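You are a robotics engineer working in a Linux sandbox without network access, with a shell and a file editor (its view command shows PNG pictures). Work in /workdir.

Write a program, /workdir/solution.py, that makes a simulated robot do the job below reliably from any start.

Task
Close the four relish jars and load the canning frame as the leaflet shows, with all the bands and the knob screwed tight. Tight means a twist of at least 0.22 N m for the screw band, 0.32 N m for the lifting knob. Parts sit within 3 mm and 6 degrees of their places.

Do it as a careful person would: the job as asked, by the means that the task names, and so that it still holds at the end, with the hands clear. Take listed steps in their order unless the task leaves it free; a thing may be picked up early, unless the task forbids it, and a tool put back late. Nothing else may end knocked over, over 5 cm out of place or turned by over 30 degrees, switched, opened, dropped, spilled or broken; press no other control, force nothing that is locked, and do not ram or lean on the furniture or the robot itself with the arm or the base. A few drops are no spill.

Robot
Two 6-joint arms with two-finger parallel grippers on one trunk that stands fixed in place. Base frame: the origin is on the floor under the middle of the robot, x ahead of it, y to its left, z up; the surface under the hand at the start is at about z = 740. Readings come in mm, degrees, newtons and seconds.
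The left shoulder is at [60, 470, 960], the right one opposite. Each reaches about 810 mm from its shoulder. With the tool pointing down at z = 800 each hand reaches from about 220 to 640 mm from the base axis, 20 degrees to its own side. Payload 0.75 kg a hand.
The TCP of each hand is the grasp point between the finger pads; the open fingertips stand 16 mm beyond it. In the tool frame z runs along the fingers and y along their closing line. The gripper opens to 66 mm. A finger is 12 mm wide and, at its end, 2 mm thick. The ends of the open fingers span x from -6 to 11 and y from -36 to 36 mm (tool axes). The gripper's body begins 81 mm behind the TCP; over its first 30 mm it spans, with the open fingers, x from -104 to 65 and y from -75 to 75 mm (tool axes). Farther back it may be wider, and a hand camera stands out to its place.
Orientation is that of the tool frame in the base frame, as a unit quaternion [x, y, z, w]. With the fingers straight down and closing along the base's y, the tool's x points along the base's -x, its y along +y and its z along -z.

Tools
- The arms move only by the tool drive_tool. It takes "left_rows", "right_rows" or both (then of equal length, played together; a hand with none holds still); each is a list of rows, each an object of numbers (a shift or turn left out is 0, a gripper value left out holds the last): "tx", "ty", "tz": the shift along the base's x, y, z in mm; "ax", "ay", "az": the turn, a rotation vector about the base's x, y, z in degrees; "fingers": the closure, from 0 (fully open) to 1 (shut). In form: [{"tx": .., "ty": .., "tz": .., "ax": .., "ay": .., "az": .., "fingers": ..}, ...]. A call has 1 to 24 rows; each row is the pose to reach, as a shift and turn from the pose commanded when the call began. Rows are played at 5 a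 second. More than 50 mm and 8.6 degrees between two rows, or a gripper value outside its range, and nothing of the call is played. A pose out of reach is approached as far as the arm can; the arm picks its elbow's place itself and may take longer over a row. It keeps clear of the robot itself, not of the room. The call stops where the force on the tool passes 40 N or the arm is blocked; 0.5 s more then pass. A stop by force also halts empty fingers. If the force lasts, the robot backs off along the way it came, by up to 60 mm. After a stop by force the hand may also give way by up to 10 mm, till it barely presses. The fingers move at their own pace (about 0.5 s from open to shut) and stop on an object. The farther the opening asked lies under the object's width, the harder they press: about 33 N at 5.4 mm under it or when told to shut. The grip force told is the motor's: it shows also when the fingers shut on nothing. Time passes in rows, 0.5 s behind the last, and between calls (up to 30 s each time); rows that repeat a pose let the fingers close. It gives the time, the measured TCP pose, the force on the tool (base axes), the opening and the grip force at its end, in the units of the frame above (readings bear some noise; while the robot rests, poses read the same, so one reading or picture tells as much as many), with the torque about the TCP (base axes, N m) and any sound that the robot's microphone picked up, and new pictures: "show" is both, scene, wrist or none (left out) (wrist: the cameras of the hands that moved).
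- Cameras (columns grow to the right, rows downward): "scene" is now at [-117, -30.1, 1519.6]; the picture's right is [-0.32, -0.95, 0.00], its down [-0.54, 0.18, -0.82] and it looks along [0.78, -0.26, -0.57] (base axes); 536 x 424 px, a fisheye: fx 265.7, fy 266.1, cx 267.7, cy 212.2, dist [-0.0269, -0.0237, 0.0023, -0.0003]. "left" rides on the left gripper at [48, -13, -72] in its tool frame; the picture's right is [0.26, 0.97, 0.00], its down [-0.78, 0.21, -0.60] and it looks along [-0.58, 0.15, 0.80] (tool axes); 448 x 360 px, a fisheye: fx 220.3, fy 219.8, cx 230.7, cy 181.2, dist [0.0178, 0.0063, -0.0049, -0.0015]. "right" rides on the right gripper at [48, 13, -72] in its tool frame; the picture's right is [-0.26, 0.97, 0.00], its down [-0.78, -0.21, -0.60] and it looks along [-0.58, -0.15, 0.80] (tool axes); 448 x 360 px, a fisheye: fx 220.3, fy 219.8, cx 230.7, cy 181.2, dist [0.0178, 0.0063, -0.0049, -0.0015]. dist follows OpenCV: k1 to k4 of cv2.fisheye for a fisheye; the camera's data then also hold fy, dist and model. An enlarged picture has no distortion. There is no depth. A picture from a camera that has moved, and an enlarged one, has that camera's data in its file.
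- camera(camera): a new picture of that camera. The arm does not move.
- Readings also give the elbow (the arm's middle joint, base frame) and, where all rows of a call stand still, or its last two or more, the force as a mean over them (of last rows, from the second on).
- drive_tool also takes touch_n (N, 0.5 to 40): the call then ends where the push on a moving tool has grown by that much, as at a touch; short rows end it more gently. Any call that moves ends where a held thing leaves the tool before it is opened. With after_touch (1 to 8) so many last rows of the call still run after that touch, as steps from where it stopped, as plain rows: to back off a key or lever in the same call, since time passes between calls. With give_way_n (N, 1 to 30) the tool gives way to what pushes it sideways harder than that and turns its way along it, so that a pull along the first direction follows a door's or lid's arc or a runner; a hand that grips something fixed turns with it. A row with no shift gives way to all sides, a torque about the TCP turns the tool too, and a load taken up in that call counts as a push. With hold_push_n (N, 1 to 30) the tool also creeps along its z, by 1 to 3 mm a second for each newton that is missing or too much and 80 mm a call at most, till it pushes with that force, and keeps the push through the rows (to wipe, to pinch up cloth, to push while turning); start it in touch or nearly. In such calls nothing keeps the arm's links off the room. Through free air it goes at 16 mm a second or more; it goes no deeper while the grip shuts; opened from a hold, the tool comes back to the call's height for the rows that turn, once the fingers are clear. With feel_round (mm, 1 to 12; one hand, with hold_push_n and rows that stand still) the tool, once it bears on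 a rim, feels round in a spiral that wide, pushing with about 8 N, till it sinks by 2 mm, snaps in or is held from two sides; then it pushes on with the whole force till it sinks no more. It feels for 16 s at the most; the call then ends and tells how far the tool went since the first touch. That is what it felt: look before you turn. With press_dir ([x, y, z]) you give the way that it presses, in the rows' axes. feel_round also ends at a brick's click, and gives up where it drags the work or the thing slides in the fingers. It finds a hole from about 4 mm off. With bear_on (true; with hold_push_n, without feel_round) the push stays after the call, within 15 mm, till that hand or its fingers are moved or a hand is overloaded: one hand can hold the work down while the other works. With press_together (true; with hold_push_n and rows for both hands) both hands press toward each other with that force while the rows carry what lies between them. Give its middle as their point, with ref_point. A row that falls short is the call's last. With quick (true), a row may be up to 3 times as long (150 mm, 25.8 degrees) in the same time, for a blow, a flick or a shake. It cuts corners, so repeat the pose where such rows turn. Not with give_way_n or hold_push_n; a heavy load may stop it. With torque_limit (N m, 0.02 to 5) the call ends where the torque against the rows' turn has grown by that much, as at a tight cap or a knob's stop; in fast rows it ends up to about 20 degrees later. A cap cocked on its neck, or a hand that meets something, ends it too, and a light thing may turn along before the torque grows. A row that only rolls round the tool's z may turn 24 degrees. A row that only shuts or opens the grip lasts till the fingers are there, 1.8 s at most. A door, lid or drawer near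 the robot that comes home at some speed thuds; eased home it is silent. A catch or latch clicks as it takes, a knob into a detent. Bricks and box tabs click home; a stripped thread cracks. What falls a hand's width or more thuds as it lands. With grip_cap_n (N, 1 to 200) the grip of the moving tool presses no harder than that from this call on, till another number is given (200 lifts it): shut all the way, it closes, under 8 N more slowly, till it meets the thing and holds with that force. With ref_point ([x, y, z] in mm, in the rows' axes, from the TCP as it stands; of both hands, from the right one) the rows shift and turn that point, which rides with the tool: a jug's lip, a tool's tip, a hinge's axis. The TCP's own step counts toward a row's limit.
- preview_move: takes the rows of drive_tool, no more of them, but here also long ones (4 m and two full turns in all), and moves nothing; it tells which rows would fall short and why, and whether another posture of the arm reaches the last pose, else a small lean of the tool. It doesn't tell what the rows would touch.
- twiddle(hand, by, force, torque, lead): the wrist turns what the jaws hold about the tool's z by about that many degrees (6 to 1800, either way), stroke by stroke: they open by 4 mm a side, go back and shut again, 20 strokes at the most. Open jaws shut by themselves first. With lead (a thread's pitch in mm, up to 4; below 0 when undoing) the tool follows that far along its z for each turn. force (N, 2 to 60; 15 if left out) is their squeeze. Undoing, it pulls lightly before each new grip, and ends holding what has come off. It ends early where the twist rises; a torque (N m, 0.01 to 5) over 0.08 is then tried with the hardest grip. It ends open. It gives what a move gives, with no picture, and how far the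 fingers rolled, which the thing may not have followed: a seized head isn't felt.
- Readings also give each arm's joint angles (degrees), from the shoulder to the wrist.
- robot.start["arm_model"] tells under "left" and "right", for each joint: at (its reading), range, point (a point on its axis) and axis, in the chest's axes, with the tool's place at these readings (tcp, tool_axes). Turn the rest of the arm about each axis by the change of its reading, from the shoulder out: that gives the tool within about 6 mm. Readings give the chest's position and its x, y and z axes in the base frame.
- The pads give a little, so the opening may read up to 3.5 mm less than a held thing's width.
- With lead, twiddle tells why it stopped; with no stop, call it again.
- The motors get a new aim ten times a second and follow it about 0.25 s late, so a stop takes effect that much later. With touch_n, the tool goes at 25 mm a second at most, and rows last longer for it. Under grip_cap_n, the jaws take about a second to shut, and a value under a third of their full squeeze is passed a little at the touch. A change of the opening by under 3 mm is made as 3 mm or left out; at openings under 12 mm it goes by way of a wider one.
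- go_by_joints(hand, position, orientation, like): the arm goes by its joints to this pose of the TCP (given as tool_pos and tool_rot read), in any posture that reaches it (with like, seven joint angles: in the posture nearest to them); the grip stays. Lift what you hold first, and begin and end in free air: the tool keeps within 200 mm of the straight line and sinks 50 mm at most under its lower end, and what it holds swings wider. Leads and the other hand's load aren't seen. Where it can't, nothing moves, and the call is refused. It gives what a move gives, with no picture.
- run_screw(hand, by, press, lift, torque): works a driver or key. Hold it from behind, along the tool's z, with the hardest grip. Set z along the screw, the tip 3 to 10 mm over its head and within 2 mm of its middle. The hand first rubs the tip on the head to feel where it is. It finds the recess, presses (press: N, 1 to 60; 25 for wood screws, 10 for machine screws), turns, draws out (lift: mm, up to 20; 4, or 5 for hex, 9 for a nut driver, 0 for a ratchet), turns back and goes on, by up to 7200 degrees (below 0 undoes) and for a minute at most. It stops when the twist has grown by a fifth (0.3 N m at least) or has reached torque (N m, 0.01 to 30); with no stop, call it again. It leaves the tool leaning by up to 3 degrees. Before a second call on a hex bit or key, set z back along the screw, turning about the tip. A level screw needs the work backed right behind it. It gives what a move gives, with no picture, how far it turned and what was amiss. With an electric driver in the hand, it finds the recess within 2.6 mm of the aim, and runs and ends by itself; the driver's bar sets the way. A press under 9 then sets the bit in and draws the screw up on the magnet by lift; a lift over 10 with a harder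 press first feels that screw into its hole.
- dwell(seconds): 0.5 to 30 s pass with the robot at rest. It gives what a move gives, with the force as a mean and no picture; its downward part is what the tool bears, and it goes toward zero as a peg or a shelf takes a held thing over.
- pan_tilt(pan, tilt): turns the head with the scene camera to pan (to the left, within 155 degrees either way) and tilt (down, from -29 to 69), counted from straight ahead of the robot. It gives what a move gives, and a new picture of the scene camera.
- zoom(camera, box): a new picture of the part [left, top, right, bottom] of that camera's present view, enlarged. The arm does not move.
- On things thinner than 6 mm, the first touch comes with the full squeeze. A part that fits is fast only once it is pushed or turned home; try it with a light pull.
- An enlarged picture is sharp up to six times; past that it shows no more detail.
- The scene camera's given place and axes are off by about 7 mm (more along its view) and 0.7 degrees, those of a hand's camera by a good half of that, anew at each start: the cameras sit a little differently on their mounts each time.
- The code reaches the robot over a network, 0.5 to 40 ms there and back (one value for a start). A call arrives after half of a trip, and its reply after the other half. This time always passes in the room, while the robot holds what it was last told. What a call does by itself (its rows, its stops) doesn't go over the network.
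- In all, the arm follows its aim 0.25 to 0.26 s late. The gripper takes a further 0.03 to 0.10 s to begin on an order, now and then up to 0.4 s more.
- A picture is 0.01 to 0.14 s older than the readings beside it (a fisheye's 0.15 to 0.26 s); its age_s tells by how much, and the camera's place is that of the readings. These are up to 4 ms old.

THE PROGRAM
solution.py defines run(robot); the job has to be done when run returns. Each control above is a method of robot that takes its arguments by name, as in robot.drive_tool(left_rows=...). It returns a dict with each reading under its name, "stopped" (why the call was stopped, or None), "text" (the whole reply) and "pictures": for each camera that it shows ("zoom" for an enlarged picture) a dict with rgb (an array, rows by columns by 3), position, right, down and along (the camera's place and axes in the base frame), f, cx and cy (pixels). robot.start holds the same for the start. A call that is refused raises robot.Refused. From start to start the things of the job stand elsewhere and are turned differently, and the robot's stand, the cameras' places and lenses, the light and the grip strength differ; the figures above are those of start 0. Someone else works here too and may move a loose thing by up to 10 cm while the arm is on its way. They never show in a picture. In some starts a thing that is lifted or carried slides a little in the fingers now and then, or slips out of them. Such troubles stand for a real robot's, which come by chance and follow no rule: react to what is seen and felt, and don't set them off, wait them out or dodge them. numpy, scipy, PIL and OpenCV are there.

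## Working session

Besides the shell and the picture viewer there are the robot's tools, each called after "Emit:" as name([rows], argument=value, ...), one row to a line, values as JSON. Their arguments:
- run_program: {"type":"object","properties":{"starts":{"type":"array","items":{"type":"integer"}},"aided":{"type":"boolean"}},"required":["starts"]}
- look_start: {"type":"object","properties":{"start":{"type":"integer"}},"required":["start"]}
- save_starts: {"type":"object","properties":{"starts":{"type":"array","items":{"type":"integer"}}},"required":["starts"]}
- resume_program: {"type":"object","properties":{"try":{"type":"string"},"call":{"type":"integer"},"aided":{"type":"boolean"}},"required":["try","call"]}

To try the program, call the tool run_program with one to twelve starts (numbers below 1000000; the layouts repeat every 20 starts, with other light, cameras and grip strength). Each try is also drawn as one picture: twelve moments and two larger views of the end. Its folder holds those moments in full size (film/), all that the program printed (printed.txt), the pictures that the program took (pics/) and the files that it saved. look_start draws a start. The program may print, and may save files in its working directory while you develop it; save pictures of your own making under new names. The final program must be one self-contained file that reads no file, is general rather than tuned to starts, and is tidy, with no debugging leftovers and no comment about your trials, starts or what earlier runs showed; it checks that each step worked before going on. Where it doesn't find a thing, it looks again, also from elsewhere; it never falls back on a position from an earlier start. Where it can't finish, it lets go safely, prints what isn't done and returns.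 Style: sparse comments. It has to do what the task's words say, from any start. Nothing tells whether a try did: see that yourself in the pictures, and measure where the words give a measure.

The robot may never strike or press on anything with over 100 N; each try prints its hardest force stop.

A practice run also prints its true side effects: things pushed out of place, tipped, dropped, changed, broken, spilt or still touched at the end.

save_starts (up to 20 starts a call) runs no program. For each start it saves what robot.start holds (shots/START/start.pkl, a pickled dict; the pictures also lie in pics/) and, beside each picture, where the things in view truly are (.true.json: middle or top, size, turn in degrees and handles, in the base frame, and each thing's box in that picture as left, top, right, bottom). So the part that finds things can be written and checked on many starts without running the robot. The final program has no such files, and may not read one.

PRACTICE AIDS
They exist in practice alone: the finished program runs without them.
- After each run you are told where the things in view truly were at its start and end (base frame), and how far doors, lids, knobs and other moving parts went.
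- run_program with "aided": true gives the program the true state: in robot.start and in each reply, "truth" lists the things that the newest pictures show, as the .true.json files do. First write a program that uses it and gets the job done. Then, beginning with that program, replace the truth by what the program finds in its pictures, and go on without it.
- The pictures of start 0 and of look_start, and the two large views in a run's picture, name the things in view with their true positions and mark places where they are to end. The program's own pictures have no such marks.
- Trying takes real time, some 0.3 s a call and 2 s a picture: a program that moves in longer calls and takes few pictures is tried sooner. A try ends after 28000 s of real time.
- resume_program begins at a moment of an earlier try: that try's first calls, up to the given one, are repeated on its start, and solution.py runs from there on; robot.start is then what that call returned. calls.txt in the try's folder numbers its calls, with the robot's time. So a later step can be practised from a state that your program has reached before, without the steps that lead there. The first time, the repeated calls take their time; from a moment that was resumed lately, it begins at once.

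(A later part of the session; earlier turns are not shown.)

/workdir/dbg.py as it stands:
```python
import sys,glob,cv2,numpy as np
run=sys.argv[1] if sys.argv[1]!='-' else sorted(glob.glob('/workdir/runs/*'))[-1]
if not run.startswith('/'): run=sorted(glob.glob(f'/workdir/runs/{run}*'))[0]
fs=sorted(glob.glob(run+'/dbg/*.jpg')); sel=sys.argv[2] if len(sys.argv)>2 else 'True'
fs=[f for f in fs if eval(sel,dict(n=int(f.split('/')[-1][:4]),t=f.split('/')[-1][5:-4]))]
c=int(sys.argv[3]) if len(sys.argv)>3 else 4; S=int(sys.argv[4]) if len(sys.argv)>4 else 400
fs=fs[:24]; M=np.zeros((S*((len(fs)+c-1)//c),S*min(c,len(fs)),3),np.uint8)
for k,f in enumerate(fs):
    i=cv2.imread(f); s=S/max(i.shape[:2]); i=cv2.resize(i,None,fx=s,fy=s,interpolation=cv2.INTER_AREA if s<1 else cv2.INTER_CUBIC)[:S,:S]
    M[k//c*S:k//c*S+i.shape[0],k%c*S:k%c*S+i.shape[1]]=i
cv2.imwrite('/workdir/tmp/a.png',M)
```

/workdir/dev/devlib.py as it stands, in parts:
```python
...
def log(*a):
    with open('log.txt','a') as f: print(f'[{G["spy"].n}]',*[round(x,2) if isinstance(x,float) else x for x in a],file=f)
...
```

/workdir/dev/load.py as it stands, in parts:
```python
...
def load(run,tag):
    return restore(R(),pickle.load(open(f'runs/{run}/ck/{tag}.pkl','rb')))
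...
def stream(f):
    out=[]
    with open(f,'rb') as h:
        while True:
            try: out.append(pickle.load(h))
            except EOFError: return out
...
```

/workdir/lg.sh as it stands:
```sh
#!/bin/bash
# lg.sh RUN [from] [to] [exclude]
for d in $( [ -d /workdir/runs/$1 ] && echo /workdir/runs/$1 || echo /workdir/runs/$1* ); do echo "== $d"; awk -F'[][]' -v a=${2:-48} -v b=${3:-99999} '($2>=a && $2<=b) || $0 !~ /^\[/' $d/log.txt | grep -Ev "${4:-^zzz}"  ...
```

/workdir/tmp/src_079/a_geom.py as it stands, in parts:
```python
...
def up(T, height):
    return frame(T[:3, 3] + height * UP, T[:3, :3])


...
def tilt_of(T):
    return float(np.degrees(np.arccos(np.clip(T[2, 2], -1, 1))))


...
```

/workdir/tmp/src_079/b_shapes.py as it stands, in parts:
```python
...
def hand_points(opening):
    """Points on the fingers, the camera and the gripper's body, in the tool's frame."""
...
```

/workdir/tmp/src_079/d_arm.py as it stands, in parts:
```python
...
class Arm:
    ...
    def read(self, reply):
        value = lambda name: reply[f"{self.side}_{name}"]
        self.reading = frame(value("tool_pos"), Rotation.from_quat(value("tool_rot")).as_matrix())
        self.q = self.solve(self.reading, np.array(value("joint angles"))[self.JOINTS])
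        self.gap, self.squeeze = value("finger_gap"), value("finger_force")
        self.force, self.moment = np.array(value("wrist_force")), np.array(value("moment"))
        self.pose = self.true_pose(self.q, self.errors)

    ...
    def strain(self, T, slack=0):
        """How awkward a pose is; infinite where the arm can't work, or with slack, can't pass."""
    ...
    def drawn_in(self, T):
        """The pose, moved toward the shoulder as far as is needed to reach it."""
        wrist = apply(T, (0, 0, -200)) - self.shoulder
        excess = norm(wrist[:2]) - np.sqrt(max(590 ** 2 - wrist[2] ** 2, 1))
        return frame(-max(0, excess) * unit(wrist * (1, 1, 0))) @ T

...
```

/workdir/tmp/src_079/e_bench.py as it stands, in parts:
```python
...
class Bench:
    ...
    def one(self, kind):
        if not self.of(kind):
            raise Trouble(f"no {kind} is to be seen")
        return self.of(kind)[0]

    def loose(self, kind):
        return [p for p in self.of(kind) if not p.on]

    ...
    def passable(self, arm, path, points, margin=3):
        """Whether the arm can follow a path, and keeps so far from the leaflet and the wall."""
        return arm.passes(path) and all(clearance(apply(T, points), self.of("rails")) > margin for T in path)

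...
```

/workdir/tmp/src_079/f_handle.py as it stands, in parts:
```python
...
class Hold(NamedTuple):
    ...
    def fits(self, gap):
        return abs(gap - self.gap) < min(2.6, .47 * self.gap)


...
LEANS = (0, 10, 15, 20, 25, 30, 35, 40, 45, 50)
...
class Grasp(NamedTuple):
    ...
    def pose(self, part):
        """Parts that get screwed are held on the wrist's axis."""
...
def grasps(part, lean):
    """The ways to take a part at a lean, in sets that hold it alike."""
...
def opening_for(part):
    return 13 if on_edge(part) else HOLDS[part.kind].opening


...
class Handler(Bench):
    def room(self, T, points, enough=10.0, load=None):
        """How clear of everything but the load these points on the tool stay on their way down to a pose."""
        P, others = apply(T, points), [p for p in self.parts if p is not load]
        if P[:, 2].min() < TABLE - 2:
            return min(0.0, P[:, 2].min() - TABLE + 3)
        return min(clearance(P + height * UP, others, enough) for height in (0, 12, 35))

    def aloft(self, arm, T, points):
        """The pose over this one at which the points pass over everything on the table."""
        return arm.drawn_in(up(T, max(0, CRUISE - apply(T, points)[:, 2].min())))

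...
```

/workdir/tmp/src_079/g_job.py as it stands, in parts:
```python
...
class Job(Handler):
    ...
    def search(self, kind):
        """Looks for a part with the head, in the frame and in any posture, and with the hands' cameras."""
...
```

```bash
cd /workdir && grep -E 'INJECT|TROUBLE|JUDGE|CHECKPOINT|LOTTERY|sits plate|home plate|plate yaw' runs/079_start149/log.txt | cut -c1-230 | head -60; python - <<'E'
exec(open('dev/load.py').read())
F=stream('runs/079_start149/fits.pkl'); last=None
for r in F:
    t=[(t['name'][-5:],np.round(t['centre']).tolist(),t['tilt']) for t in r['truth'] if t['name'] in('jar spacer plate','canning frame base')]
    z=[x[1][2] for x in t if x[0]=='plate']
    if z and z!=last: print(r['n'],r['stack'][-4:],t); last=z
E
```

```text
[0] LOTTERY {'plate': 0, 'jar': 1, 'ring': 2, 'lid': 1, 'band': 0, 'cross': 1} {'jar': 3, 'ring': 3, 'lid': 2, 'band': 3} /workdir/runs/079_start149
[60] CHECKPOINT begun clock 129.8 real 351
[113] home plate [ 1.6 -1.3  0.9] [-6.9  5.6  6.6]
[119] sits plate [-0.1 -0.3  1.4] [ 0.1 -0.1]
[119] plate yaw 3.47
[119] CHECKPOINT plate1 clock 196.5 real 431
[170] CHECKPOINT jar1 clock 260.3 real 496
[220] CHECKPOINT jar2 clock 309.9 real 556
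[257] CHECKPOINT jar3 clock 348.7 real 604
[316] INJECT jar [40.  42.  52.9] 8/10
[316] TROUBLE injected drop ['place_jar', 'bring', 'sight_from', 'travel', 'follow']
[331] CHECKPOINT jar4 clock 439.5 real 721
[407] CHECKPOINT ring1 clock 537.2 real 833
[456] CHECKPOINT ring2 clock 592.5 real 906
[489] CHECKPOINT ring3 clock 632.2 real 956
[529] INJECT ring [94.8 10.6 83.1] 21/33
[529] TROUBLE injected drop ['place_ring', 'bring', 'sight_from', 'travel', 'follow']
[579] TROUBLE the ring is not where it was ['place_ring', 'fetch', 'take', 'close_on', '<lambda>', 'look']
[608] INJECT ring [ 65.9  27.7 132.3] 9/17
[608] TROUBLE injected drop ['place_ring', 'bring', 'sight_from', 'travel', 'follow']
[633] TROUBLE the ring does not lie in the fingers as it should ['place_ring', 'fetch', 'take', 'check_grip']
[725] CHECKPOINT ring4 clock 975.7 real 1401
[803] CHECKPOINT lid1 clock 1078.6 real 1507
[879] CHECKPOINT lid2 clock 1172.6 real 1612
[930] INJECT lid [ 92.7 -70.5  89. ] 9/33
[930] TROUBLE injected drop ['place_lid', 'bring', 'sight_from', 'travel', 'follow']
[968] TROUBLE the lid had to be set down on its side ['place_lid', 'fetch', 'set_down']
[1045] CHECKPOINT lid3 clock 1423.7 real 1898
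[1129] CHECKPOINT lid4 clock 1531.7 real 2017
[1278] CHECKPOINT band1 clock 1719.5 real 2311
[1278] JUDGE jars/base 2.0 1.3 1.7 2.0 | jars/plate 1.3 1.7 1.1 1.7 | plate 1.0 z778.0 t3 y0 | ring 0.0/z820.0/t180 0.0/z820.0/t0 0.0/z820.0/t0 0.0/z820.0/t0 | lid 0.0/z822.0/t0 0.0/z822.0/t0 0.0/z822.0/t0 1.0/z822.0/t0 | band 0.0
[1462] CHECKPOINT band2 clock 1942.9 real 2621
[1462] JUDGE jars/base 2.0 1.3 1.3 2.0 | jars/plate 1.3 1.7 2.0 1.7 | plate 1.0 z778.0 t3 y0 | ring 0.0/z820.0/t180 1.0/z820.0/t0 1.0/z820.0/t0 0.0/z820.0/t0 | lid 0.0/z822.0/t0 0.0/z822.0/t0 0.0/z822.0/t0 1.0/z822.0/t0 | band 0.0
[1621] CHECKPOINT band3 clock 2139.0 real 2918
[1621] JUDGE jars/base 2.0 1.3 1.3 2.2 | jars/plate 1.3 0.8 2.3 1.3 | plate 1.0 z777.0 t4 y1 | ring 0.0/z820.0/t180 1.0/z820.0/t0 1.4/z820.0/t0 0.0/z820.0/t0 | lid 1.0/z822.0/t0 1.0/z822.0/t0 0.0/z822.0/t0 0.0/z822.0/t0 | band 0.0
[1784] CHECKPOINT band4 clock 2347.7 real 3228
[1784] JUDGE jars/base 1.9 1.3 1.3 2.2 | jars/plate 1.8 0.4 2.4 0.4 | plate 1.4 z778.0 t4 y1 | ring 1.4/z820.0/t180 1.0/z820.0/t0 1.4/z820.0/t0 0.0/z820.0/t0 | lid 1.4/z822.0/t0 1.0/z822.0/t0 0.0/z822.0/t0 0.0/z822.0/t0 | band 0.0
[1817] TROUBLE the cross is not where it was ['place_cross', 'fetch', 'take', 'close_on', '<lambda>', 'look']
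[1887] INJECT cross [ 86.9 -63.7 108.3] 21/25
[1887] TROUBLE injected drop ['place_cross', 'bring', 'sight_from', 'travel', 'follow']
[1912] TROUBLE the fingers met something above the cross ['place_cross', 'fetch', 'take', 'close_on']
[1967] CHECKPOINT cross1 clock 2674.9 real 3615
[1967] JUDGE jars/base 0.9 1.6 2.5 1.1 | jars/plate 1.8 1.0 1.3 0.8 | plate 1.0 z777.0 t4 y1 | cross 1.0 z839.0 t0 y1 | ring 0.0/z820.0/t180 1.0/z820.0/t0 0.0/z820.0/t0 1.0/z820.0/t0 | lid 0.0/z822.0/t0 1.4/z822.0/t0 0.0/z822.0/t0
[2047] CHECKPOINT knob clock 2793.7 real 3708
[2047] JUDGE jars/base 0.9 1.6 2.5 1.1 | jars/plate 1.8 1.0 1.3 0.8 | plate 1.0 z777.0 t4 y1 | cross 1.0 z839.0 t0 y1 | ring 0.0/z820.0/t180 1.0/z820.0/t0 0.0/z820.0/t0 1.0/z820.0/t0 | lid 0.0/z822.0/t0 1.4/z822.0/t0 0.0/z822.0/t0
[2171] CHECKPOINT knob1 clock 2965.1 real 4107
[2171] JUDGE jars/base 0.9 0.3 2.1 0.3 | jars/plate 1.7 0.8 1.3 0.8 | plate 0.0 z777.0 t4 y1 | cross 0.0 z839.0 t0 y1 | ring 1.4/z820.0/t180 1.0/z820.0/t0 0.0/z820.0/t0 1.0/z820.0/t0 | lid 1.4/z822.0/t0 1.0/z822.0/t0 0.0/z822.0/t0
[2177] CHECKPOINT end clock 2969.4 real 4114
[2177] JUDGE jars/base 0.9 0.3 2.1 0.3 | jars/plate 1.7 0.8 1.3 0.8 | plate 0.0 z777.0 t4 y1 | cross 0.0 z839.0 t0 y1 | ring 1.4/z820.0/t180 1.0/z820.0/t0 0.0/z820.0/t0 1.0/z820.0/t0 | lid 1.4/z822.0/t0 1.0/z822.0/t0 0.0/z822.0/t0
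66 ['look', 'likeliest', 'rate', 'measure'] [(' base', [584.0, -16.0, 799.0], 0), ('plate', [607.0, 175.0, 765.0], 0)]
77 ['place_plate', 'fetch', 'take', 'check_grip'] [(' base', [584.0, -16.0, 799.0], 0), ('plate', [604.0, 174.0, 788.0], 0)]
79 ['bring', 'sight_from', '<lambda>', 'check_grip'] [(' base', [584.0, -16.0, 799.0], 0), ('plate', [568.0, 1.0, 892.0], 1)]
82 ['look', 'likeliest', 'rate', 'measure'] [(' base', [584.0, -16.0, 799.0], 0), ('plate', [584.0, -17.0, 873.0], 0)]
119 ['compare', 'likeliest', '<lambda>', 'measure'] [(' base', [584.0, -16.0, 799.0], 0), ('plate', [583.0, -16.0, 771.0], 0)]
633 ['place_ring', 'fetch', 'take', 'check_grip'] [(' base', [461.0, 306.0, 799.0], 0), ('plate', [461.0, 306.0, 774.0], 2)]
656 ['look', 'likeliest', 'rate', 'measure'] [(' base', [458.0, 307.0, 799.0], 0), ('plate', [459.0, 307.0, 778.0], 4)]
795 ['compare', 'likeliest', '<lambda>', 'measure'] [(' base', [458.0, 301.0, 799.0], 0), ('plate', [459.0, 301.0, 777.0], 4)]
1278 ['compare', 'likeliest', '<lambda>', 'measure'] [(' base', [477.0, 285.0, 799.0], 0), ('plate', [478.0, 285.0, 778.0], 3)]
1621 ['compare', 'likeliest', '<lambda>', 'measure'] [(' base', [477.0, 285.0, 799.0], 0), ('plate', [478.0, 285.0, 777.0], 4)]
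1766 ['compare', 'likeliest', '<lambda>', 'measure'] [(' base', [477.0, 285.0, 799.0], 0), ('plate', [478.0, 284.0, 778.0], 4)]
1904 ['look', 'likeliest', 'rate', 'measure'] [(' base', [477.0, 285.0, 799.0], 0), ('plate', [478.0, 285.0, 777.0], 4)]
```

```bash
cd /workdir && ./lg.sh 079_start149 605 730 'JUDGE|^ |peck|home' | head -50; python dbg.py 079_start149 "615<n<660" 4 440
```

```text
== /workdir/runs/079_start149
[605] grip ring 1.00 [0.5 1.2 0.6 -0. ] err [-1.2 3.5 0.3] tilt 1/0 [3.6 -20.6 14.6]
[605] grip ring 1.00 [0.4 1.1 0.2 -0. ] err [-1.3 3.4 -0. ] tilt 1/0 [3.6 -20.7 14.9]
[608] INJECT ring [65.9 27.7 132.3] 9/17
[608] TROUBLE injected drop ['place_ring', 'bring', 'sight_from', 'travel', 'follow']
[615] stock [1, 4, 4, 1, 3, 1, 4, 1]
[622] HUNT ring [527.1 330. 873.9] 0.93 [558.2 321.6 753.2] tilt 32 err [-0.8 2.5 1.9] tilt 32/149
[622] fetch ring [558.2 321.6 753.2] left False G(-165,10,180,-93.25737930560135)
[624] m ring 0.97 [-0.2 0.6 -1.7 0. ] err [-1. 3.1 0.1] tilt 31/149
[626] m ring 0.94 [-0.2 0.1 0.7 0. ] err [-1.2 3.2 0.9] tilt 31/149
[630] at grasp ring G(-165,10,180,-93.25737930560135) [-2.6 0.7 -1.6] [-6. 2. 0.8]
[633] grip ring 0.00 [0.5 -0.1 -0. -0. ] err [6.8 4.1 3.6] tilt 34/166 [-3.5 21.3 10.2]
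[633] grip ring 0.09 [-12.9 -1.2 -4. 0.4] err [-6.7 3.3 -0.2] tilt 28/166 [8.8 23.7 16.5]
[633] TROUBLE the ring does not lie in the fingers as it should ['place_ring', 'fetch', 'take', 'check_grip']
[641] STOP stopped in row 1 (left hand): the held thing left the tool; the commanded pose is now the md one None
[641] TEXT stopped in row 1 (left hand): the held thing left the tool; the commanded pose is now the md one
[647] stock [1, 4, 4, 1, 3, 1, 4, 1]
[654] HUNT ring [564. 438.5 751.3] 1.0 [561.5 440. 741.9] tilt 1 err [-2.5 3.9 1.9] tilt 1/180
[654] drag [456.9 311.4 740. ] [0. -10. 0.] left G(15,0,0,21.014379588331376) [array([0., -10., 0.])]
[656] m base 0.79 [-0.3 -0.1 -0.6 0.2] err [-0.1 3.2 -0.6] yaw 0.2
[658] m base 0.76 [0.2 -0.1 0.1 0. ] err [-0.1 3.1 0.1] yaw 0.2
[664] at grasp base G(15,0,0,21.014379588331376) [-0. -0.1 -0.4] [1.8 -0.2 2.4]
[666] dragged [1.2 8.5 -0.1] [-7.8 9.1 5. ]
[667] dragged [1.2 1.9 -0.1] [-0.6 5.7 -0.3]
[671] m base 0.79 [-0.4 0.2 0.1 -0.7] err [-0.1 2.6 0.1] yaw 0.5
[671] fetch ring [561.5 440. 740. ] left True G(-60,0,0,24.70102616393765)
[673] m ring 0.99 [-0.4 -0.4 0.3 -0. ] err [-1.8 3.6 0.3] tilt 1/180
[675] m ring 0.99 [-0.4 -0. -0.2 -0. ] err [-2.2 3.6 0.1] tilt 1/180
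[679] at grasp ring G(-60,0,0,24.70102616393765) [-1.2 0.2 -0.1] [-4.8 0.6 0.8]
[682] grip ring 1.00 [-0.3 1.4 1.6 -0. ] err [-1.7 2.8 1.1] tilt 2/180 [3.6 -21.2 14.8]
[682] grip ring 1.00 [-0.4 1.4 1.6 -0. ] err [-1.7 2.8 1. ] tilt 2/180 [3.6 -21.2 14.9]
[684] grip ring 1.00 [0.2 0.7 -0.1 0. ] err [-0.8 2.5 1.3] tilt 9/171 [3.4 -20.5 15. ]
[684] grip ring 1.00 [0.2 0.7 -0.5 0. ] err [-0.7 2.5 0.9] tilt 8/171 [3.4 -20.6 15.4]
[685] m jar 0.65 [0.1 0.5 0.5 -0. ] err [-1.5 3.1 -0. ] | held 0.96 [0.1 0.1 0.1] err [-0.8 2.6 1.4] tilt 9/171
[687] m jar 0.67 [0.8 -0.6 0.2 -0.5] err [-0.8 2.6 -0.3] | held 0.99 [0.1 0.1 0. ] err [-1.2 2.1 0.7] tilt 9/170
[702] ring down [0.3 0.2 0.3] [2.1 -0.5 2.9]
[707] m ring 0.85 [0.1 -0. 2.2 -0. ] err [-0.7 2.6 1.2] tilt 3/177
[707] m ring 0.85 [0.1 -0. 2.2 -0. ] err [-0.7 2.6 1.2] tilt 3/177
[707] sits ring [0.2 -0.4 1.2] [2.7 -2.2]
[721] touch [0.8 0.8 -0.5] [-0.1 1.1 7. ]
[725] m ring 0.81 [0.5 -1.3 0.9 0. ] err [-0.4 1.9 0.9] tilt 0/180
[725] m ring 0.85 [0.2 0.1 -0.3 0. ] err [-0.4 1.9 0.9] tilt 0/180
[725] sits ring [0.4 -0.1 -0.2] [-0.1 -0.3]
[725] CHECKPOINT ring4 clock 975.7 real 1401
[725] fetch lid [412.8 -301.7 740. ] right False G(75,15,0,74.99756088347412)
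[730] m lid 1.00 [0. 0.2 0.8 0. ] err [1. 0.8 0.8]
```

View /workdir/tmp/a.png

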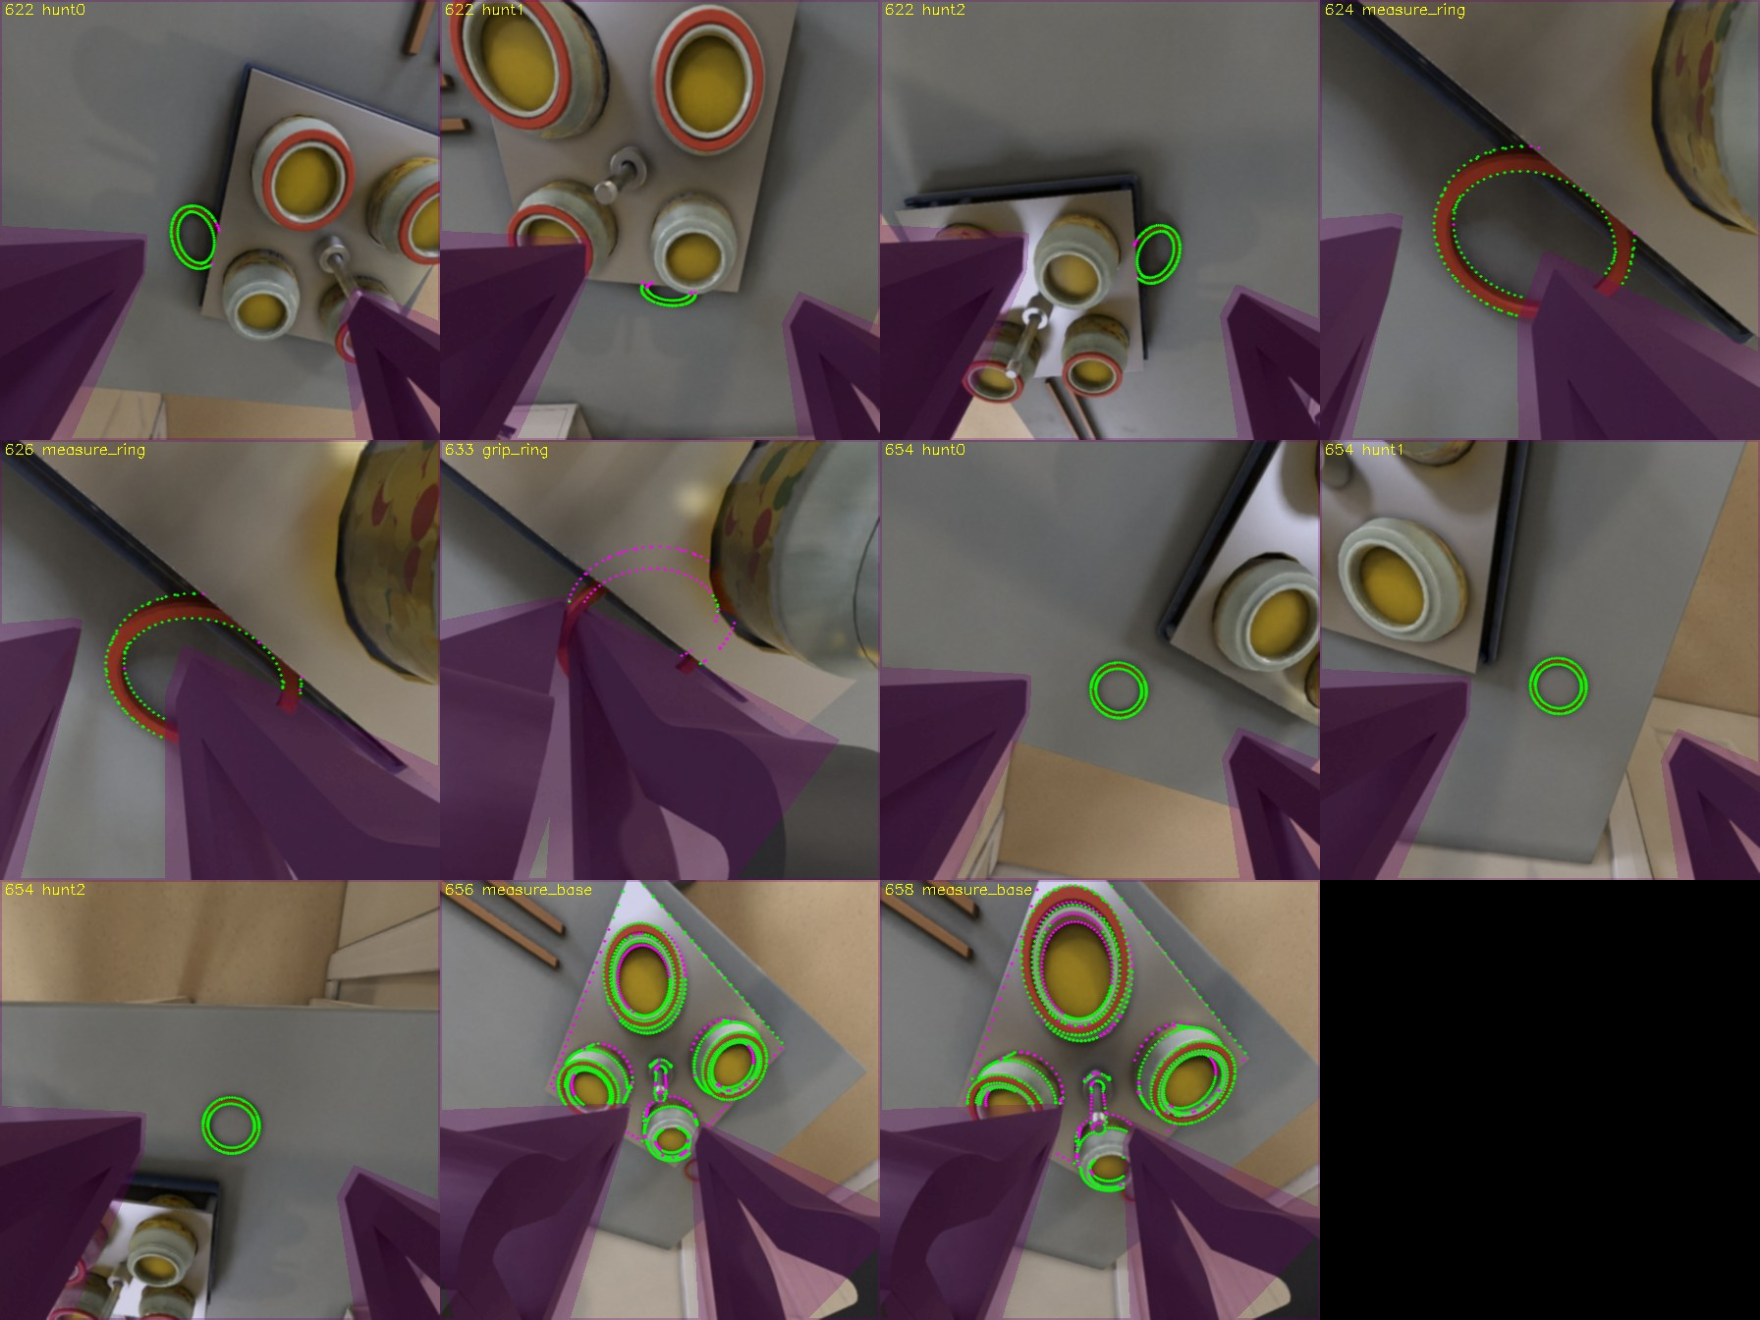

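```bash
cd /workdir && cat src/d_arm.py | sed -n 1,295p
```

```text
# ---------------------------------------------------------------- the arms

class Trouble(Exception):
    """A step did not come out as it should."""


class Arm:
    """One arm: its true kinematics, and moves that allow for sag and friction in the joints."""
    JOINTS = [0, 1, 3, 4, 5, 6]
    FRICTION = np.array([.14, 1.15, .35, .15, .2, .2])
    STIFFNESS = np.array([40, 55, 55, 6, 12, 6])
    FINGERTIPS = frame((0, 0, 16))
    FINGER = np.array([(-2.8, -.7, 16.8), (9.3, -.7, 16.8), (9.3, 1.2, 16.8), (-2.8, 1.2, 16.8),
                       (-28, 2, -55), (29, 2, -45), (26, 24, -45), (-28, 26, -55)])

    def __init__(self, robot, side):
        self.robot, self.side = robot, side
        self.sign = 1 if side == "left" else -1
        model, chest = robot.start["arm_model"][side], np.array(robot.start["chest position"])
        self.q_model = np.array(model["at"])[self.JOINTS]
        self.pivots = np.array(model["point"])[self.JOINTS] + chest
        self.axes = unit(np.array(model["axis"])[self.JOINTS])
        self.tool = frame(model["tcp"] + chest, Rotation.from_matrix(np.array(model["tool_axes"]).T).as_matrix())
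        self.shoulder = chest + (60, 470 * self.sign, 0)
        self.errors = np.zeros(15)
        self.read(robot.start)
        self.command, self.sense = self.reading, np.zeros(6)
        self.lens = View(robot.start["pictures"][side])
        self.mount = inv(self.reading) @ self.lens.pose
        self.grey, self.held, self.grip, self.parked = None, None, None, False
        self.expected, self.spread = np.zeros(15), np.r_[[2.5] * 6, 3, 3, 2, 4, 4, 4, .45, .45, .45]

    def chain(self, q):
        """The tool's pose at these joint angles, and its change per degree of each."""
        T, axes, points = np.eye(4), [], []
        for turn, axis, point in zip(q - self.q_model, self.axes, self.pivots):
            turn = rot(axis * turn)
            axes.append(T[:3, :3] @ axis), points.append(apply(T, point))
            T = T @ frame(point - turn @ point, turn)
        T = T @ self.tool
        return T, np.c_[np.radians(np.cross(axes, T[:3, 3] - points)), axes].T

    def solve(self, T, q):
        for _ in range(40):
            now, slope = self.chain(q)
            miss = offset(T, now)
            if np.abs(miss).max() < 2e-3:
                return q
            step = np.linalg.solve(slope.T @ slope + 1e-4 * np.eye(6), slope.T @ miss)
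            q = q + step * min(1, 12 / np.abs(step).max())
        raise Trouble("a pose is out of reach")

    def read(self, reply):
        value = lambda name: reply[f"{self.side}_{name}"]
        self.reading = frame(value("tool_pos"), Rotation.from_quat(value("tool_rot")).as_matrix())
        self.q = self.solve(self.reading, np.array(value("joint angles"))[self.JOINTS])
        self.gap, self.squeeze = value("finger_gap"), value("finger_force")
        self.force, self.moment = np.array(value("wrist_force")), np.array(value("moment"))
        self.pose = self.true_pose(self.q, self.errors)

    def true_pose(self, q, errors):
        return frame(errors[6:9]) @ self.chain(q + errors[:6])[0]

    def camera(self, q, mount, errors):
        slip = nudged(self.FINGERTIPS, errors[9:]) @ inv(self.FINGERTIPS)
        return self.true_pose(q, errors) @ slip @ mount

    def picture(self, point=None, radius=0.0):
        """The hand camera's whole view, or an enlargement of what lies round a point."""
        if point is None:
            picture = self.robot.camera(camera=self.side)["pictures"][self.side]
        else:
            self.lens.pose = self.camera(self.q, self.mount, self.errors)
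            picture = self.robot.zoom(camera=self.side, box=self.lens.box(point, radius))["pictures"]["zoom"]
        view = View(picture, self.grey)
        view.owner, view.q, view.mount = self, self.q, inv(self.reading) @ view.pose
        view.pose = self.camera(view.q, view.mount, self.errors)
        return view

    def hide_fingers(self, view, gap):
        hand = self.true_pose(view.q, self.errors)
        for side in (1, -1):
            view.hide(apply(hand, (self.FINGER + (0, gap / 2, 0)) * (1, side, 1)))
        return view

    def find_fingers(self, views):
        """Learns how the camera sits on the hand from where the open fingers show."""
        for view in views:
            view.rgb = view.rgb.mean(2, keepdims=True).repeat(3, 2) / np.float32(np.percentile(view.rgb, 75))
            view.pose = inv(self.FINGERTIPS) @ view.mount
        fingers = Part("fingers", np.eye(4), finger_shape(66))
        for half, step, width in ((15, 1.5, 5), (3, .75, 2.5)):
            shifts = np.vstack([square_grid(half, step) + z * UP for z in np.arange(-half, half + .1, step)])
            scores = sum(Outline(view, fingers).scores(shifts, width) for view in views)
            fingers.pose = frame(fingers.at + shifts[scores.argmax()])
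        outlines, _ = fit(views, {fingers: (np.eye(4), (5, 5, 5, .05, .05, .05))}, spans=(5, 4, 3, 3, 2, 2))
        note("fingers", -fingers.at, [round(o.support(), 2) for o in outlines])
        if outlines and max(o.support() for o in outlines) > .45:
            self.errors[9:12] = self.expected[9:12] = -fingers.at
            self.spread[9:12] = .4, .4, .5

    def joints_for(self, T, near):
        return self.solve(frame(-self.errors[6:9]) @ T, near + self.errors[:6]) - self.errors[:6]

    @property
    def tip(self):
        """The point that fine moves steer: the underside of what is held, or else between the fingertips."""
        return apply(self.grip, (0, 0, 29 * (self.held.kind == "plate"))) if self.held else self.FINGERTIPS[:3, 3]

    @property
    def at(self):
        return apply(self.pose, self.tip)

    def points(self, opening=None):
        hand = hand_points(round(self.gap if opening is None else opening))
        return np.vstack([hand, apply(self.grip, BULKS[self.held.kind].points)]) if self.held else hand

    @property
    def q_command(self):
        return self.solve(self.command, self.q)

    def sag(self, T):
        return np.array([0, .0028 * norm((T[:3, 3] - self.shoulder)[:2]), .4, 0, 0, 0])

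    def call(self, name, **arguments):
        try:
            reply = getattr(self.robot, name)(**arguments)
        except self.robot.Refused as refusal:
            raise Trouble(str(refusal))
        self.read(reply)
        return reply

    def jump(self, T):
        """Goes by the joints through free air; this also tells the commanded pose exactly."""
        self.call("go_by_joints", hand=self.side, position=T[:3, 3].tolist(),
                  orientation=Rotation.from_matrix(T[:3, :3]).as_quat().tolist())
        self.command, self.sense = T, np.zeros(6)

    def drive(self, commands, fingers=None, **options):
        """Plays commanded poses, one a row."""
        poses = []
        for T in commands:
            last = poses[-1] if poses else self.command
            rolls_only = norm((inv(last) @ T - np.eye(4))[:3, 2:]) < 1e-4
            poses += line(last, T, 48, 23.5 if rolls_only else 8.4)
        for first in range(0, len(poses), 24):
            rows = [dict(zip(("tx", "ty", "tz", "ax", "ay", "az"), offset(T, self.command).tolist()))
                    for T in poses[first:first + 24]]
            if fingers is not None:
                rows[0]["fingers"] = float(fingers)
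            reply = self.call("drive_tool", **{f"{self.side}_rows": rows}, **options)
            if reply["stopped"] or "out of reach" in reply["text"]:
                self.command, self.sense = self.reading, np.zeros(6)
                raise Trouble(reply["stopped"] or "a pose is out of reach")
            self.command = poses[first:first + 24][-1]
        return reply

    def follow(self, path, rest=1, **options):
        """Leads the true tool along these poses, each joint being pulled just past its friction."""
        q, commands = self.q, []
        for T in path:
            q, before = self.joints_for(T, q), q
            self.sense = np.where(np.abs(q - before) > .02, np.sign(q - before), self.sense)
            commands.append(self.chain(q - self.sag(T) + self.FRICTION * self.sense)[0])
        return self.drive(commands + commands[-1:] * rest, **options)

    def angles(self, T):
        """The elbow-up posture for a pose: bearing, upper arm, elbow and the three wrist angles; and the stretch."""
        wrist = apply(T, (0, 0, -200)) - self.shoulder
        stretch, rise = norm(wrist), np.arctan2(norm(wrist[:2]), wrist[2])
        upper, fore = (np.arccos(np.clip((stretch ** 2 + a * a - b * b) / (2 * stretch * a), -1, 1))
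                       for a, b in ((305.8, 300), (300, 305.8)))
        M = pointing(bearing(wrist), 180 - np.degrees(rise + fore)).T @ T[:3, :3]
        swing = np.arctan2(M[1, 2], M[0, 2])
        spin = np.arctan2(M[2, 1], -M[2, 0])
        bent = np.degrees([rise - upper, upper + fore, swing, np.arccos(np.clip(M[2, 2], -1, 1)), spin])
        return np.r_[bearing(wrist), bent], stretch

    def strain(self, T, slack=0):
        """How awkward a pose is; infinite where the arm can't work, or with slack, can't pass."""
        (_, _, _, swing, pitch, spin), stretch = self.angles(T)
        pitch, spin = pitch - self.errors[4], spin + self.sign * self.errors[5]
        if not (230 < stretch < 584 + 11 * slack and abs(swing) < 75 + 35 * slack and 14 - 6 * slack < pitch < 115
                and abs(spin) < 164 + 8 * slack):
            return np.inf
        return (swing / 55) ** 2 + (spin / 150) ** 2 + max(0, 30 - pitch) ** 2 / 150 + max(0, stretch - 560) ** 2 / 400

    def drawn_in(self, T):
        """The pose, moved toward the shoulder as far as is needed to reach it."""
        wrist = apply(T, (0, 0, -200)) - self.shoulder
        excess = norm(wrist[:2]) - np.sqrt(max(590 ** 2 - wrist[2] ** 2, 1))
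        return frame(-max(0, excess) * unit(wrist * (1, 1, 0))) @ T

    def path(self, start, end, pace):
        """A straight line on which a level load stays level; it turns the way round that the wrist allows."""
        turn = frame(R=end[:3, :3] @ start[:3, :3].T)
        tilt = rotvec(rot((0, 0, -yaw_of(turn))) @ turn[:3, :3])
        shift, paths = end[:3, 3] - start[:3, 3], []
        for yaw in yaw_of(turn), yaw_of(turn) - np.copysign(360, yaw_of(turn)):
            n = int(max(1, np.ceil(norm(shift) / pace), np.ceil(np.hypot(yaw, norm(tilt)) / 7.5)))
            turned = lambda t: rot((0, 0, t * yaw)) @ rot(t * tilt) @ start[:3, :3]
            paths.append([self.drawn_in(frame(start[:3, 3] + t * shift, turned(t))) for t in np.arange(1, n + 1) / n])
            if n < 3 or self.passes(paths[-1]):
                return paths[-1]
        return paths[0]

    def passes(self, path):
        """Whether each pose is within reach, and the wrist need not roll through its stop between two."""
        if any(self.strain(T, 1) == np.inf for T in path):
            return False
        return len(path) < 2 or np.abs(np.diff([self.angles(T)[0][5] for T in path])).max() < 200

    def move(self, T, pace=25.0, **options):
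        return self.follow(self.path(self.pose, T, pace), **options)

    def nudge(self, step, rows=1, **options):
        """Turns the joints by this much; those that are not to turn are eased so that they do not creep."""
        sense = np.sign(step) * (np.abs(step) > .02)
        q = self.q_command + .8 * self.FRICTION * (sense - self.sense)
        self.sense = sense
        return self.drive([self.chain(q + step * k / rows)[0] for k in range(1, rows + 1)], **options)

    def steps_for(self, down, aside):
        """The joint turns for a small move: the whole arm for its height, waist and wrist for its place."""
        slope = self.chain(self.q)[1]
        step = np.linalg.solve(slope.T @ slope + 1e-3 * np.eye(6), slope.T @ [0, 0, -down, 0, 0, 0])
        step[[0, 4]] += np.linalg.solve(slope[:2, [0, 4]], aside[:2])
        return step

    def settle(self, point, within=.4, height=2.0, tries=8):
        """Corrects the place of a tool that is nearly there."""
        for _ in range(tries):
            miss = point - self.at
            if norm(miss[:2]) < within and abs(miss[2]) < height:
                break
            self.nudge(self.steps_for(-.7 * miss[2] * (abs(miss[2]) > height), .8 * miss))
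        return norm((point - self.at)[:2])

    def lower(self, point, pace=3.0, press=4.0):
        """Goes down to a point in short corrected steps; tells whether it got there or bears on something."""
        behind = 0.0
        while self.at[2] > point[2] + .4:
            before, miss = self.at[2], point - self.at
            down = min(max(pace, -miss[2] / 2.5), -miss[2])
            self.nudge(self.steps_for(down, .7 * miss), rows=1 + int(down / 5))
            sunk = before - self.at[2]
            behind = max(0.0, behind + down - 1.5 * sunk)
            if behind > press and self.force[2] > 4.5 or behind > 18:
                return False
        return True

    def load(self, force, gain=.8, roll=0.0, level=0.0):
        """Comes nearer to feeling this force, by giving each joint its share of what is lacking.

        With level, the hand also gives way to tipping moments, so that both fingertips bear alike."""
        lack = self.force - force
        lack *= gain * min(1, 14 / max(norm(lack), 1))
        tipping = (self.moment * 1e3 - np.cross(self.at - self.pose[:3, 3], self.force)) * (1, 1, 0)
        step = self.chain(self.q)[1].T @ np.r_[lack * (.6, .6, 1), level * np.radians(tipping)] / self.STIFFNESS
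        self.drive([self.chain(self.q_command + step)[0] @ frame(R=rot((0, 0, roll)))])

    @property
    def twist(self):
        """The torque against a clockwise turn."""
        return float(-self.moment @ self.reading[:3, 2])

    def bear(self, newtons, tries=8):
        """Presses straight down with this force."""
        for _ in range(tries):
            if abs(self.force[2] - newtons) < 2.5 and norm(self.force[:2]) < 5:
                break
            self.load(newtons * UP)

    def held_down(self):
        """Whether what the fingers hold withstands a light pull."""
        start = self.at[2]
        for _ in range(5):
            self.load(-10 * UP)
            note("pull", self.at[2] - start, self.force)
            if self.at[2] > start + 4.5:
                return False
        return True

    def wiggle(self, radius):
        self.drive([frame(radius * heading(a)) @ self.command for a in range(0, 720, 45)] + [self.command])

    def set_fingers(self, opening, rows=3, **options):
        self.nudge(np.zeros(6), rows, fingers=np.clip(1 - opening / 66, 0, 1), **options)

    def relax(self):
        """Takes all load off the joints where they stand, and the wrist off its stop."""
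        q = self.q - self.sag(self.pose)
        self.jump(self.chain(np.r_[q[:5], np.clip(q[5], -166, 166)])[0])
```

```bash
cd /workdir && export OMP_NUM_THREADS=1; cat > tmp/q.py <<'E'
exec(open('dev/load.py').read())
np.set_printoptions(precision=1,suppress=True,linewidth=200)
for run,k in (('079_start146','ring'),('079_start152','band')):
    j=load(run,'end'); B=j.one('base').pose; p=j.loose(k)[0]; print(run,'rails',j.one('rails').at,j.one('rails').bulk.boxes[-1][:,1], 'axis',p.pose[:3,2]@B[:3,:3]*100)
    for mode in (0,1):
        if mode and k!='ring': continue
        if mode: on_edge=lambda part: False
        res=[]
        for lean in LEANS:
            for arm in j.arms:
                for alike in grasps(p,lean):
                    for g in alike:
                        T=g.pose(p); pts=hand_points(opening_for(p))
                        if arm.strain(T,0)==np.inf: continue
                        res.append((j.room(T,pts), j.passable(arm,[arm.drawn_in(up(T,60))],pts,8), j.passable(arm,[j.aloft(arm,T,pts)],pts,8),arm.side,g,180-tilt_of(inv(T)@p.pose)))
        res.sort(key=lambda r:-r[0]); print(mode,len(res))
        for r in res[:8]: print('  ',r)
E
python tmp/q.py
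```

```text
079_start146 rails [379.4 100.5 740. ] [-298.  140.] axis [48.1 60.6 63.4]
0 3142
   (1.6282887402066653, True, True, 'left', Grasp(facing=np.int64(-60), lean=50, roll=188.30548720186098, around=-188.73611919827368), 52.0450759320038)
   (1.6194382184544729, True, True, 'left', Grasp(facing=np.int64(-60), lean=50, roll=8.305487201860984, around=-188.73611919827368), 52.0450759320038)
   (1.2124485672009229, True, True, 'left', Grasp(facing=np.int64(-60), lean=50, roll=38.305487201860984, around=-188.73611919827368), 52.0450759320038)
   (1.1826899500202188, True, True, 'left', Grasp(facing=np.int64(-60), lean=45, roll=34.550943427915755, around=-188.73611919827368), 50.21641330993569)
   (1.0539135995792144, True, True, 'left', Grasp(facing=np.int64(-60), lean=45, roll=184.55094342791574, around=-188.73611919827368), 50.21641330993569)
   (1.0527297302291956, True, True, 'left', Grasp(facing=np.int64(-60), lean=45, roll=4.550943427915755, around=-188.73611919827368), 50.21641330993569)
   (1.0491611632705293, True, True, 'left', Grasp(facing=np.int64(-45), lean=35, roll=201.50644334118, around=-188.73611919827368), 55.803588504026294)
   (0.9397969413188392, True, True, 'left', Grasp(facing=np.int64(-60), lean=45, roll=199.55094342791574, around=-188.73611919827368), 50.21641330993569)
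1 575
   (4.896136714149291, True, True, 'left', Grasp(facing=np.int64(-105), lean=45, roll=0, around=-177.60687891923823), 18.92907963277287)
   (4.613180795187242, True, True, 'left', Grasp(facing=np.int64(-105), lean=50, roll=0, around=-177.60687891923823), 18.81223356990415)
   (4.603842016515748, True, True, 'left', Grasp(facing=np.int64(-165), lean=0, roll=0, around=-38.073668440782555), 50.63100164647142)
   (4.5466385596461, True, True, 'left', Grasp(facing=np.int64(-105), lean=45, roll=180, around=-177.60687891923823), 18.92907963277287)
   (4.5421837739211535, True, True, 'left', Grasp(facing=np.int64(15), lean=0, roll=0, around=-38.073668440782555), 50.63100164647145)
   (4.29331516613841, True, True, 'left', Grasp(facing=np.int64(-105), lean=40, roll=0, around=-177.60687891923823), 20.271363466094158)
   (4.260074747416267, True, True, 'left', Grasp(facing=np.int64(-105), lean=50, roll=180, around=-177.60687891923823), 18.81223356990415)
   (4.126434822000525, True, True, 'left', Grasp(facing=np.int64(-105), lean=40, roll=180, around=-177.60687891923823), 20.271363466094158)
079_start152 rails [326.1  54.2 740. ] [-299.6  138.4] axis [  0.   0. 100.]
0 77
   (-7.158639824061623, False, False, 'left', Grasp(facing=np.int64(-45), lean=45, roll=0, around=-74.81011173873739), 45.0)
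   (-7.162817793199125, False, False, 'left', Grasp(facing=np.int64(0), lean=45, roll=0, around=-29.810111738737415), 45.0)
   (-7.754065204795194, False, False, 'left', Grasp(facing=np.int64(0), lean=40, roll=0, around=-29.810111738737415), 40.0)
   (-7.762616721229929, False, False, 'left', Grasp(facing=np.int64(-15), lean=40, roll=0, around=-44.81011173873741), 40.0)
   (np.float64(-10.04891832435294), False, False, 'left', Grasp(facing=np.int64(-75), lean=50, roll=180, around=-104.8101117387374), 50.0)
   (np.float64(-10.04891832435294), False, False, 'left', Grasp(facing=np.int64(-60), lean=50, roll=180, around=-89.8101117387374), 50.0)
   (np.float64(-10.04891832435294), False, False, 'left', Grasp(facing=np.int64(15), lean=50, roll=180, around=-14.810111738737415), 50.0)
   (np.float64(-10.04891832435294), False, False, 'left', Grasp(facing=np.int64(30), lean=50, roll=180, around=0.18988826126257938), 50.0)
```

```bash
cd /workdir && ls -la runs/*/hunts.pkl; ls tmp/*.py dev/; sed -n 1,30p src/a_geom.py; cat dev/d1.py | head -30; grep -h HUNT runs/07[4-9]*/log.txt | awk '{print $3}' | sort | uniq -c
```

```text
-rw-r--r-- 1 agent agent  49711 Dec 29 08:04 runs/070_start12/hunts.pkl
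-rw-r--r-- 1 agent agent  50443 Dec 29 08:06 runs/070_start17/hunts.pkl
-rw-r--r-- 1 agent agent  50316 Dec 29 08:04 runs/070_start2/hunts.pkl
-rw-r--r-- 1 agent agent  50070 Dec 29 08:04 runs/070_start6/hunts.pkl
-rw-r--r-- 1 agent agent 162547 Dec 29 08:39 runs/071_start12/hunts.pkl
-rw-r--r-- 1 agent agent 163780 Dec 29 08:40 runs/071_start14/hunts.pkl
-rw-r--r-- 1 agent agent 164512 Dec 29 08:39 runs/071_start19/hunts.pkl
-rw-r--r-- 1 agent agent 164571 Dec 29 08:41 runs/071_start6/hunts.pkl
tmp/an.py
tmp/an2.py
tmp/d1.py
tmp/d2.py
tmp/d3.py
tmp/d4.py
tmp/e1.py
tmp/e2.py
tmp/e3.py
tmp/e4.py
tmp/exp.py
tmp/final_073.py
tmp/h1.py
tmp/h2.py
tmp/hunt1.py
tmp/hunt2.py
tmp/mc.py
tmp/moved.py
tmp/p1.py
tmp/p2.py
tmp/p3.py
tmp/q.py
tmp/r1.py
tmp/t.py
tmp/t1.py
tmp/t2.py
tmp/t3.py

dev/:
an8.py
an8b.py
an8c.py
an8d.py
an8e.py
d1.py
devlib.py
devlib_old.py
dims.py
dump.py
e1.py
e10.py
e11.py
e12.py
e13.py
e14.py
e15.py
e16.py
e17.py
e18.py
e19.py
e2.py
e20.py
e21.py
e22.py
e3.py
e4.py
e5.py
e6.py
e7.py
e8.py
e9.py
hl.py
inject.py
kin0.py
leafs.pkl
leafs.py
lib0.py
load.py
mock.py
mont.py
plot.py
stats.py
t_find.py
t_leaf.py
t_one.py
t_stock.py
tiles.py
util.py
vw.py
x1.py
from collections import Counter
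from contextlib import suppress
from functools import lru_cache
from itertools import islice
from typing import NamedTuple

import cv2
import numpy as np
from numpy.linalg import inv
from scipy.optimize import least_squares
from scipy.sparse import csr_matrix
from scipy.sparse.csgraph import dijkstra
from scipy.spatial import KDTree
from scipy.spatial.transform import Rotation

TABLE = 740.0
UP = np.array([0.0, 0.0, 1.0])


# ---------------------------------------------------------------- geometry

def rot(vector):
    return cv2.Rodrigues(np.radians(np.array(vector, float)))[0]


def rotvec(R):
    return np.degrees(Rotation.from_matrix(R).as_rotvec())


def frame(p=(0, 0, 0), R=None):
exec_=None
def go(job):
    G['max']=40; layout=int(job.one('rails').at[1]*10)%2
    plan=G['plan']
    for kind in ('plate','jar'):
        if kind not in plan:
            while sum(p.done for p in job.of(kind))<job.COUNTS[kind]:
                try: job.advance(kind)
                except Trouble as t: note('trouble',t); job.recover()
    for kind in plan:
        G['drop']={kind:4}
        for _ in range(job.COUNTS[kind]+2):
            if not job.loose(kind): break
            if kind in('ring','lid','band'): job.drag=(lambda g:False) if len(job.of('ring'))<4 else job.drag; job.bare_jar=lambda k:random.choice(job.of('jar'))
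            try: getattr(job,'place_'+kind)()
            except Trouble as t:
                if 'injected' not in str(t):
                    note('trouble',t); n=len(job.parts); job.COUNTS={k:len(job.of(k)) for k in Job.COUNTS}; job.recover(); del job.COUNTS; continue
                _,at,part=G['dropped']; job.left.held=None; job.parts.remove(part); job.left.gap=60
                job.left.move(up(job.left.pose,60),15,fingers=0)
                views=job.peer(at*(1,1,0)+(TABLE+35)*UP,130+40*(kind in SQUARE)); views.append(job.left.picture())
                seen=truth_near(kind,at); T=[{k:t[k] for k in('name','centre','yaw','tilt')} for t in G['spy'].truth or [] if t['name'] in KIND]
                log('LANDED',kind,seen)
                with open('hunts.pkl','ab') as f: pickle.dump(dict(n=G['spy'].n,kind=kind,at=at,truth=T,parts=[(p.kind,p.pose,p.level,job.parts.index(p.on) if p.on in job.parts else None) for p in job.parts],views=[dict(crc=v.crc,grey=v.grey,pose=v.pose,mask=zlib.compress(v.clear.tobytes())) for v in views]),f)
     11 band
     18 cross
     24 jar
     84 knob
     27 lid
      4 plate
     47 ring
```

```bash
cd /workdir && python - <<'E'
import re,glob,collections
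D=collections.defaultdict(list)
for f in glob.glob('runs/07[3-9]*/log.txt'):
    for l in open(f):
        m=re.match(r'\[(\d+)\] HUNT (\w+) \[.*?\] ([\d.]+)(.*)',l)
        if m:
            e=re.search(r'err \[(.*?)\] tilt (\d+)/(\d+)',m[4]); good=False
            if e:
                v=[float(x) for x in e[1].split()]; good=max(map(abs,v))<9
                dt=abs(int(e[2])-int(e[3])); good&= dt<15 or m[2]=='ring'
            D[m[2],good if e else None].append(float(m[3]))
for k in sorted(D,key=str): print(k,sorted(D[k]))
E
```

```text
('band', False) [0.37]
('band', None) [0.37, 0.82, 0.93, 0.94]
('band', True) [0.86, 0.87, 0.87, 0.87, 0.89, 0.89]
('cross', False) [0.75, 0.75, 0.75, 0.75, 0.76, 0.76, 0.76, 0.76, 0.77, 0.77]
('cross', None) [0.4]
('cross', True) [0.86, 0.89, 0.91, 0.92, 0.93, 0.95, 0.97]
('jar', False) [0.2, 0.28, 0.36]
('jar', True) [0.63, 0.66, 0.68, 0.71, 0.77, 0.79, 0.79, 0.79, 0.79, 0.79, 0.8, 0.81, 0.83, 0.83, 0.84, 0.84, 0.85, 0.86, 0.86, 0.86, 0.88]
('knob', None) [0.35, 0.36, 0.36, 0.37, 0.37, 0.38, 0.38, 0.38, 0.39, 0.39, 0.39, 0.4, 0.4, 0.4, 0.4, 0.4, 0.4, 0.4, 0.41, 0.41, 0.41, 0.41, 0.41, 0.42, 0.42, 0.42, 0.42, 0.43, 0.43, 0.43, 0.44, 0.44, 0.45, 0.45, 0.45, 0.46, 0.46, 0.46, 0.46, 0.47, 0.47, 0.47, 0.47, 0.47, 0.48, 0.48, 0.48, 0.48, 0.48, 0.48, 0.49, 0.49, 0.49, 0.49, 0.49, 0.5, 0.5, 0.5, 0.5, 0.5, 0.5, 0.5, 0.51, 0.51, 0.52, 0.52, 0.53, 0.53, 0.53, 0.53, 0.54, 0.54, 0.54, 0.54, 0.54, 0.54, 0.54, 0.55, 0.55, 0.55, 0.56, 0.56, 0.58, 0.62]
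('lid', False) [0.32, 0.34, 0.39, 0.4, 0.45, 0.46]
('lid', None) [0.0, 0.31, 0.38, 0.4, 0.41, 0.97, 1.0, 1.0]
('lid', True) [0.61, 0.7, 0.78, 0.86, 0.87, 0.89, 0.9, 0.91, 0.95, 0.95, 0.96, 0.99, 1.0]
('plate', True) [0.96, 0.97, 0.97, 0.98]
('ring', False) [0.37, 0.96, 1.0]
('ring', True) [0.91, 0.91, 0.91, 0.91, 0.92, 0.92, 0.92, 0.92, 0.93, 0.93, 0.93, 0.93, 0.94, 0.94, 0.94, 0.94, 0.94, 0.95, 0.95, 0.95, 0.95, 0.95, 0.96, 0.96, 0.96, 0.96, 0.97, 0.97, 0.99, 0.99, 0.99, 0.99, 1.0, 1.0, 1.0, 1.0, 1.0, 1.0, 1.0, 1.0, 1.0, 1.0, 1.0, 1.0]
```

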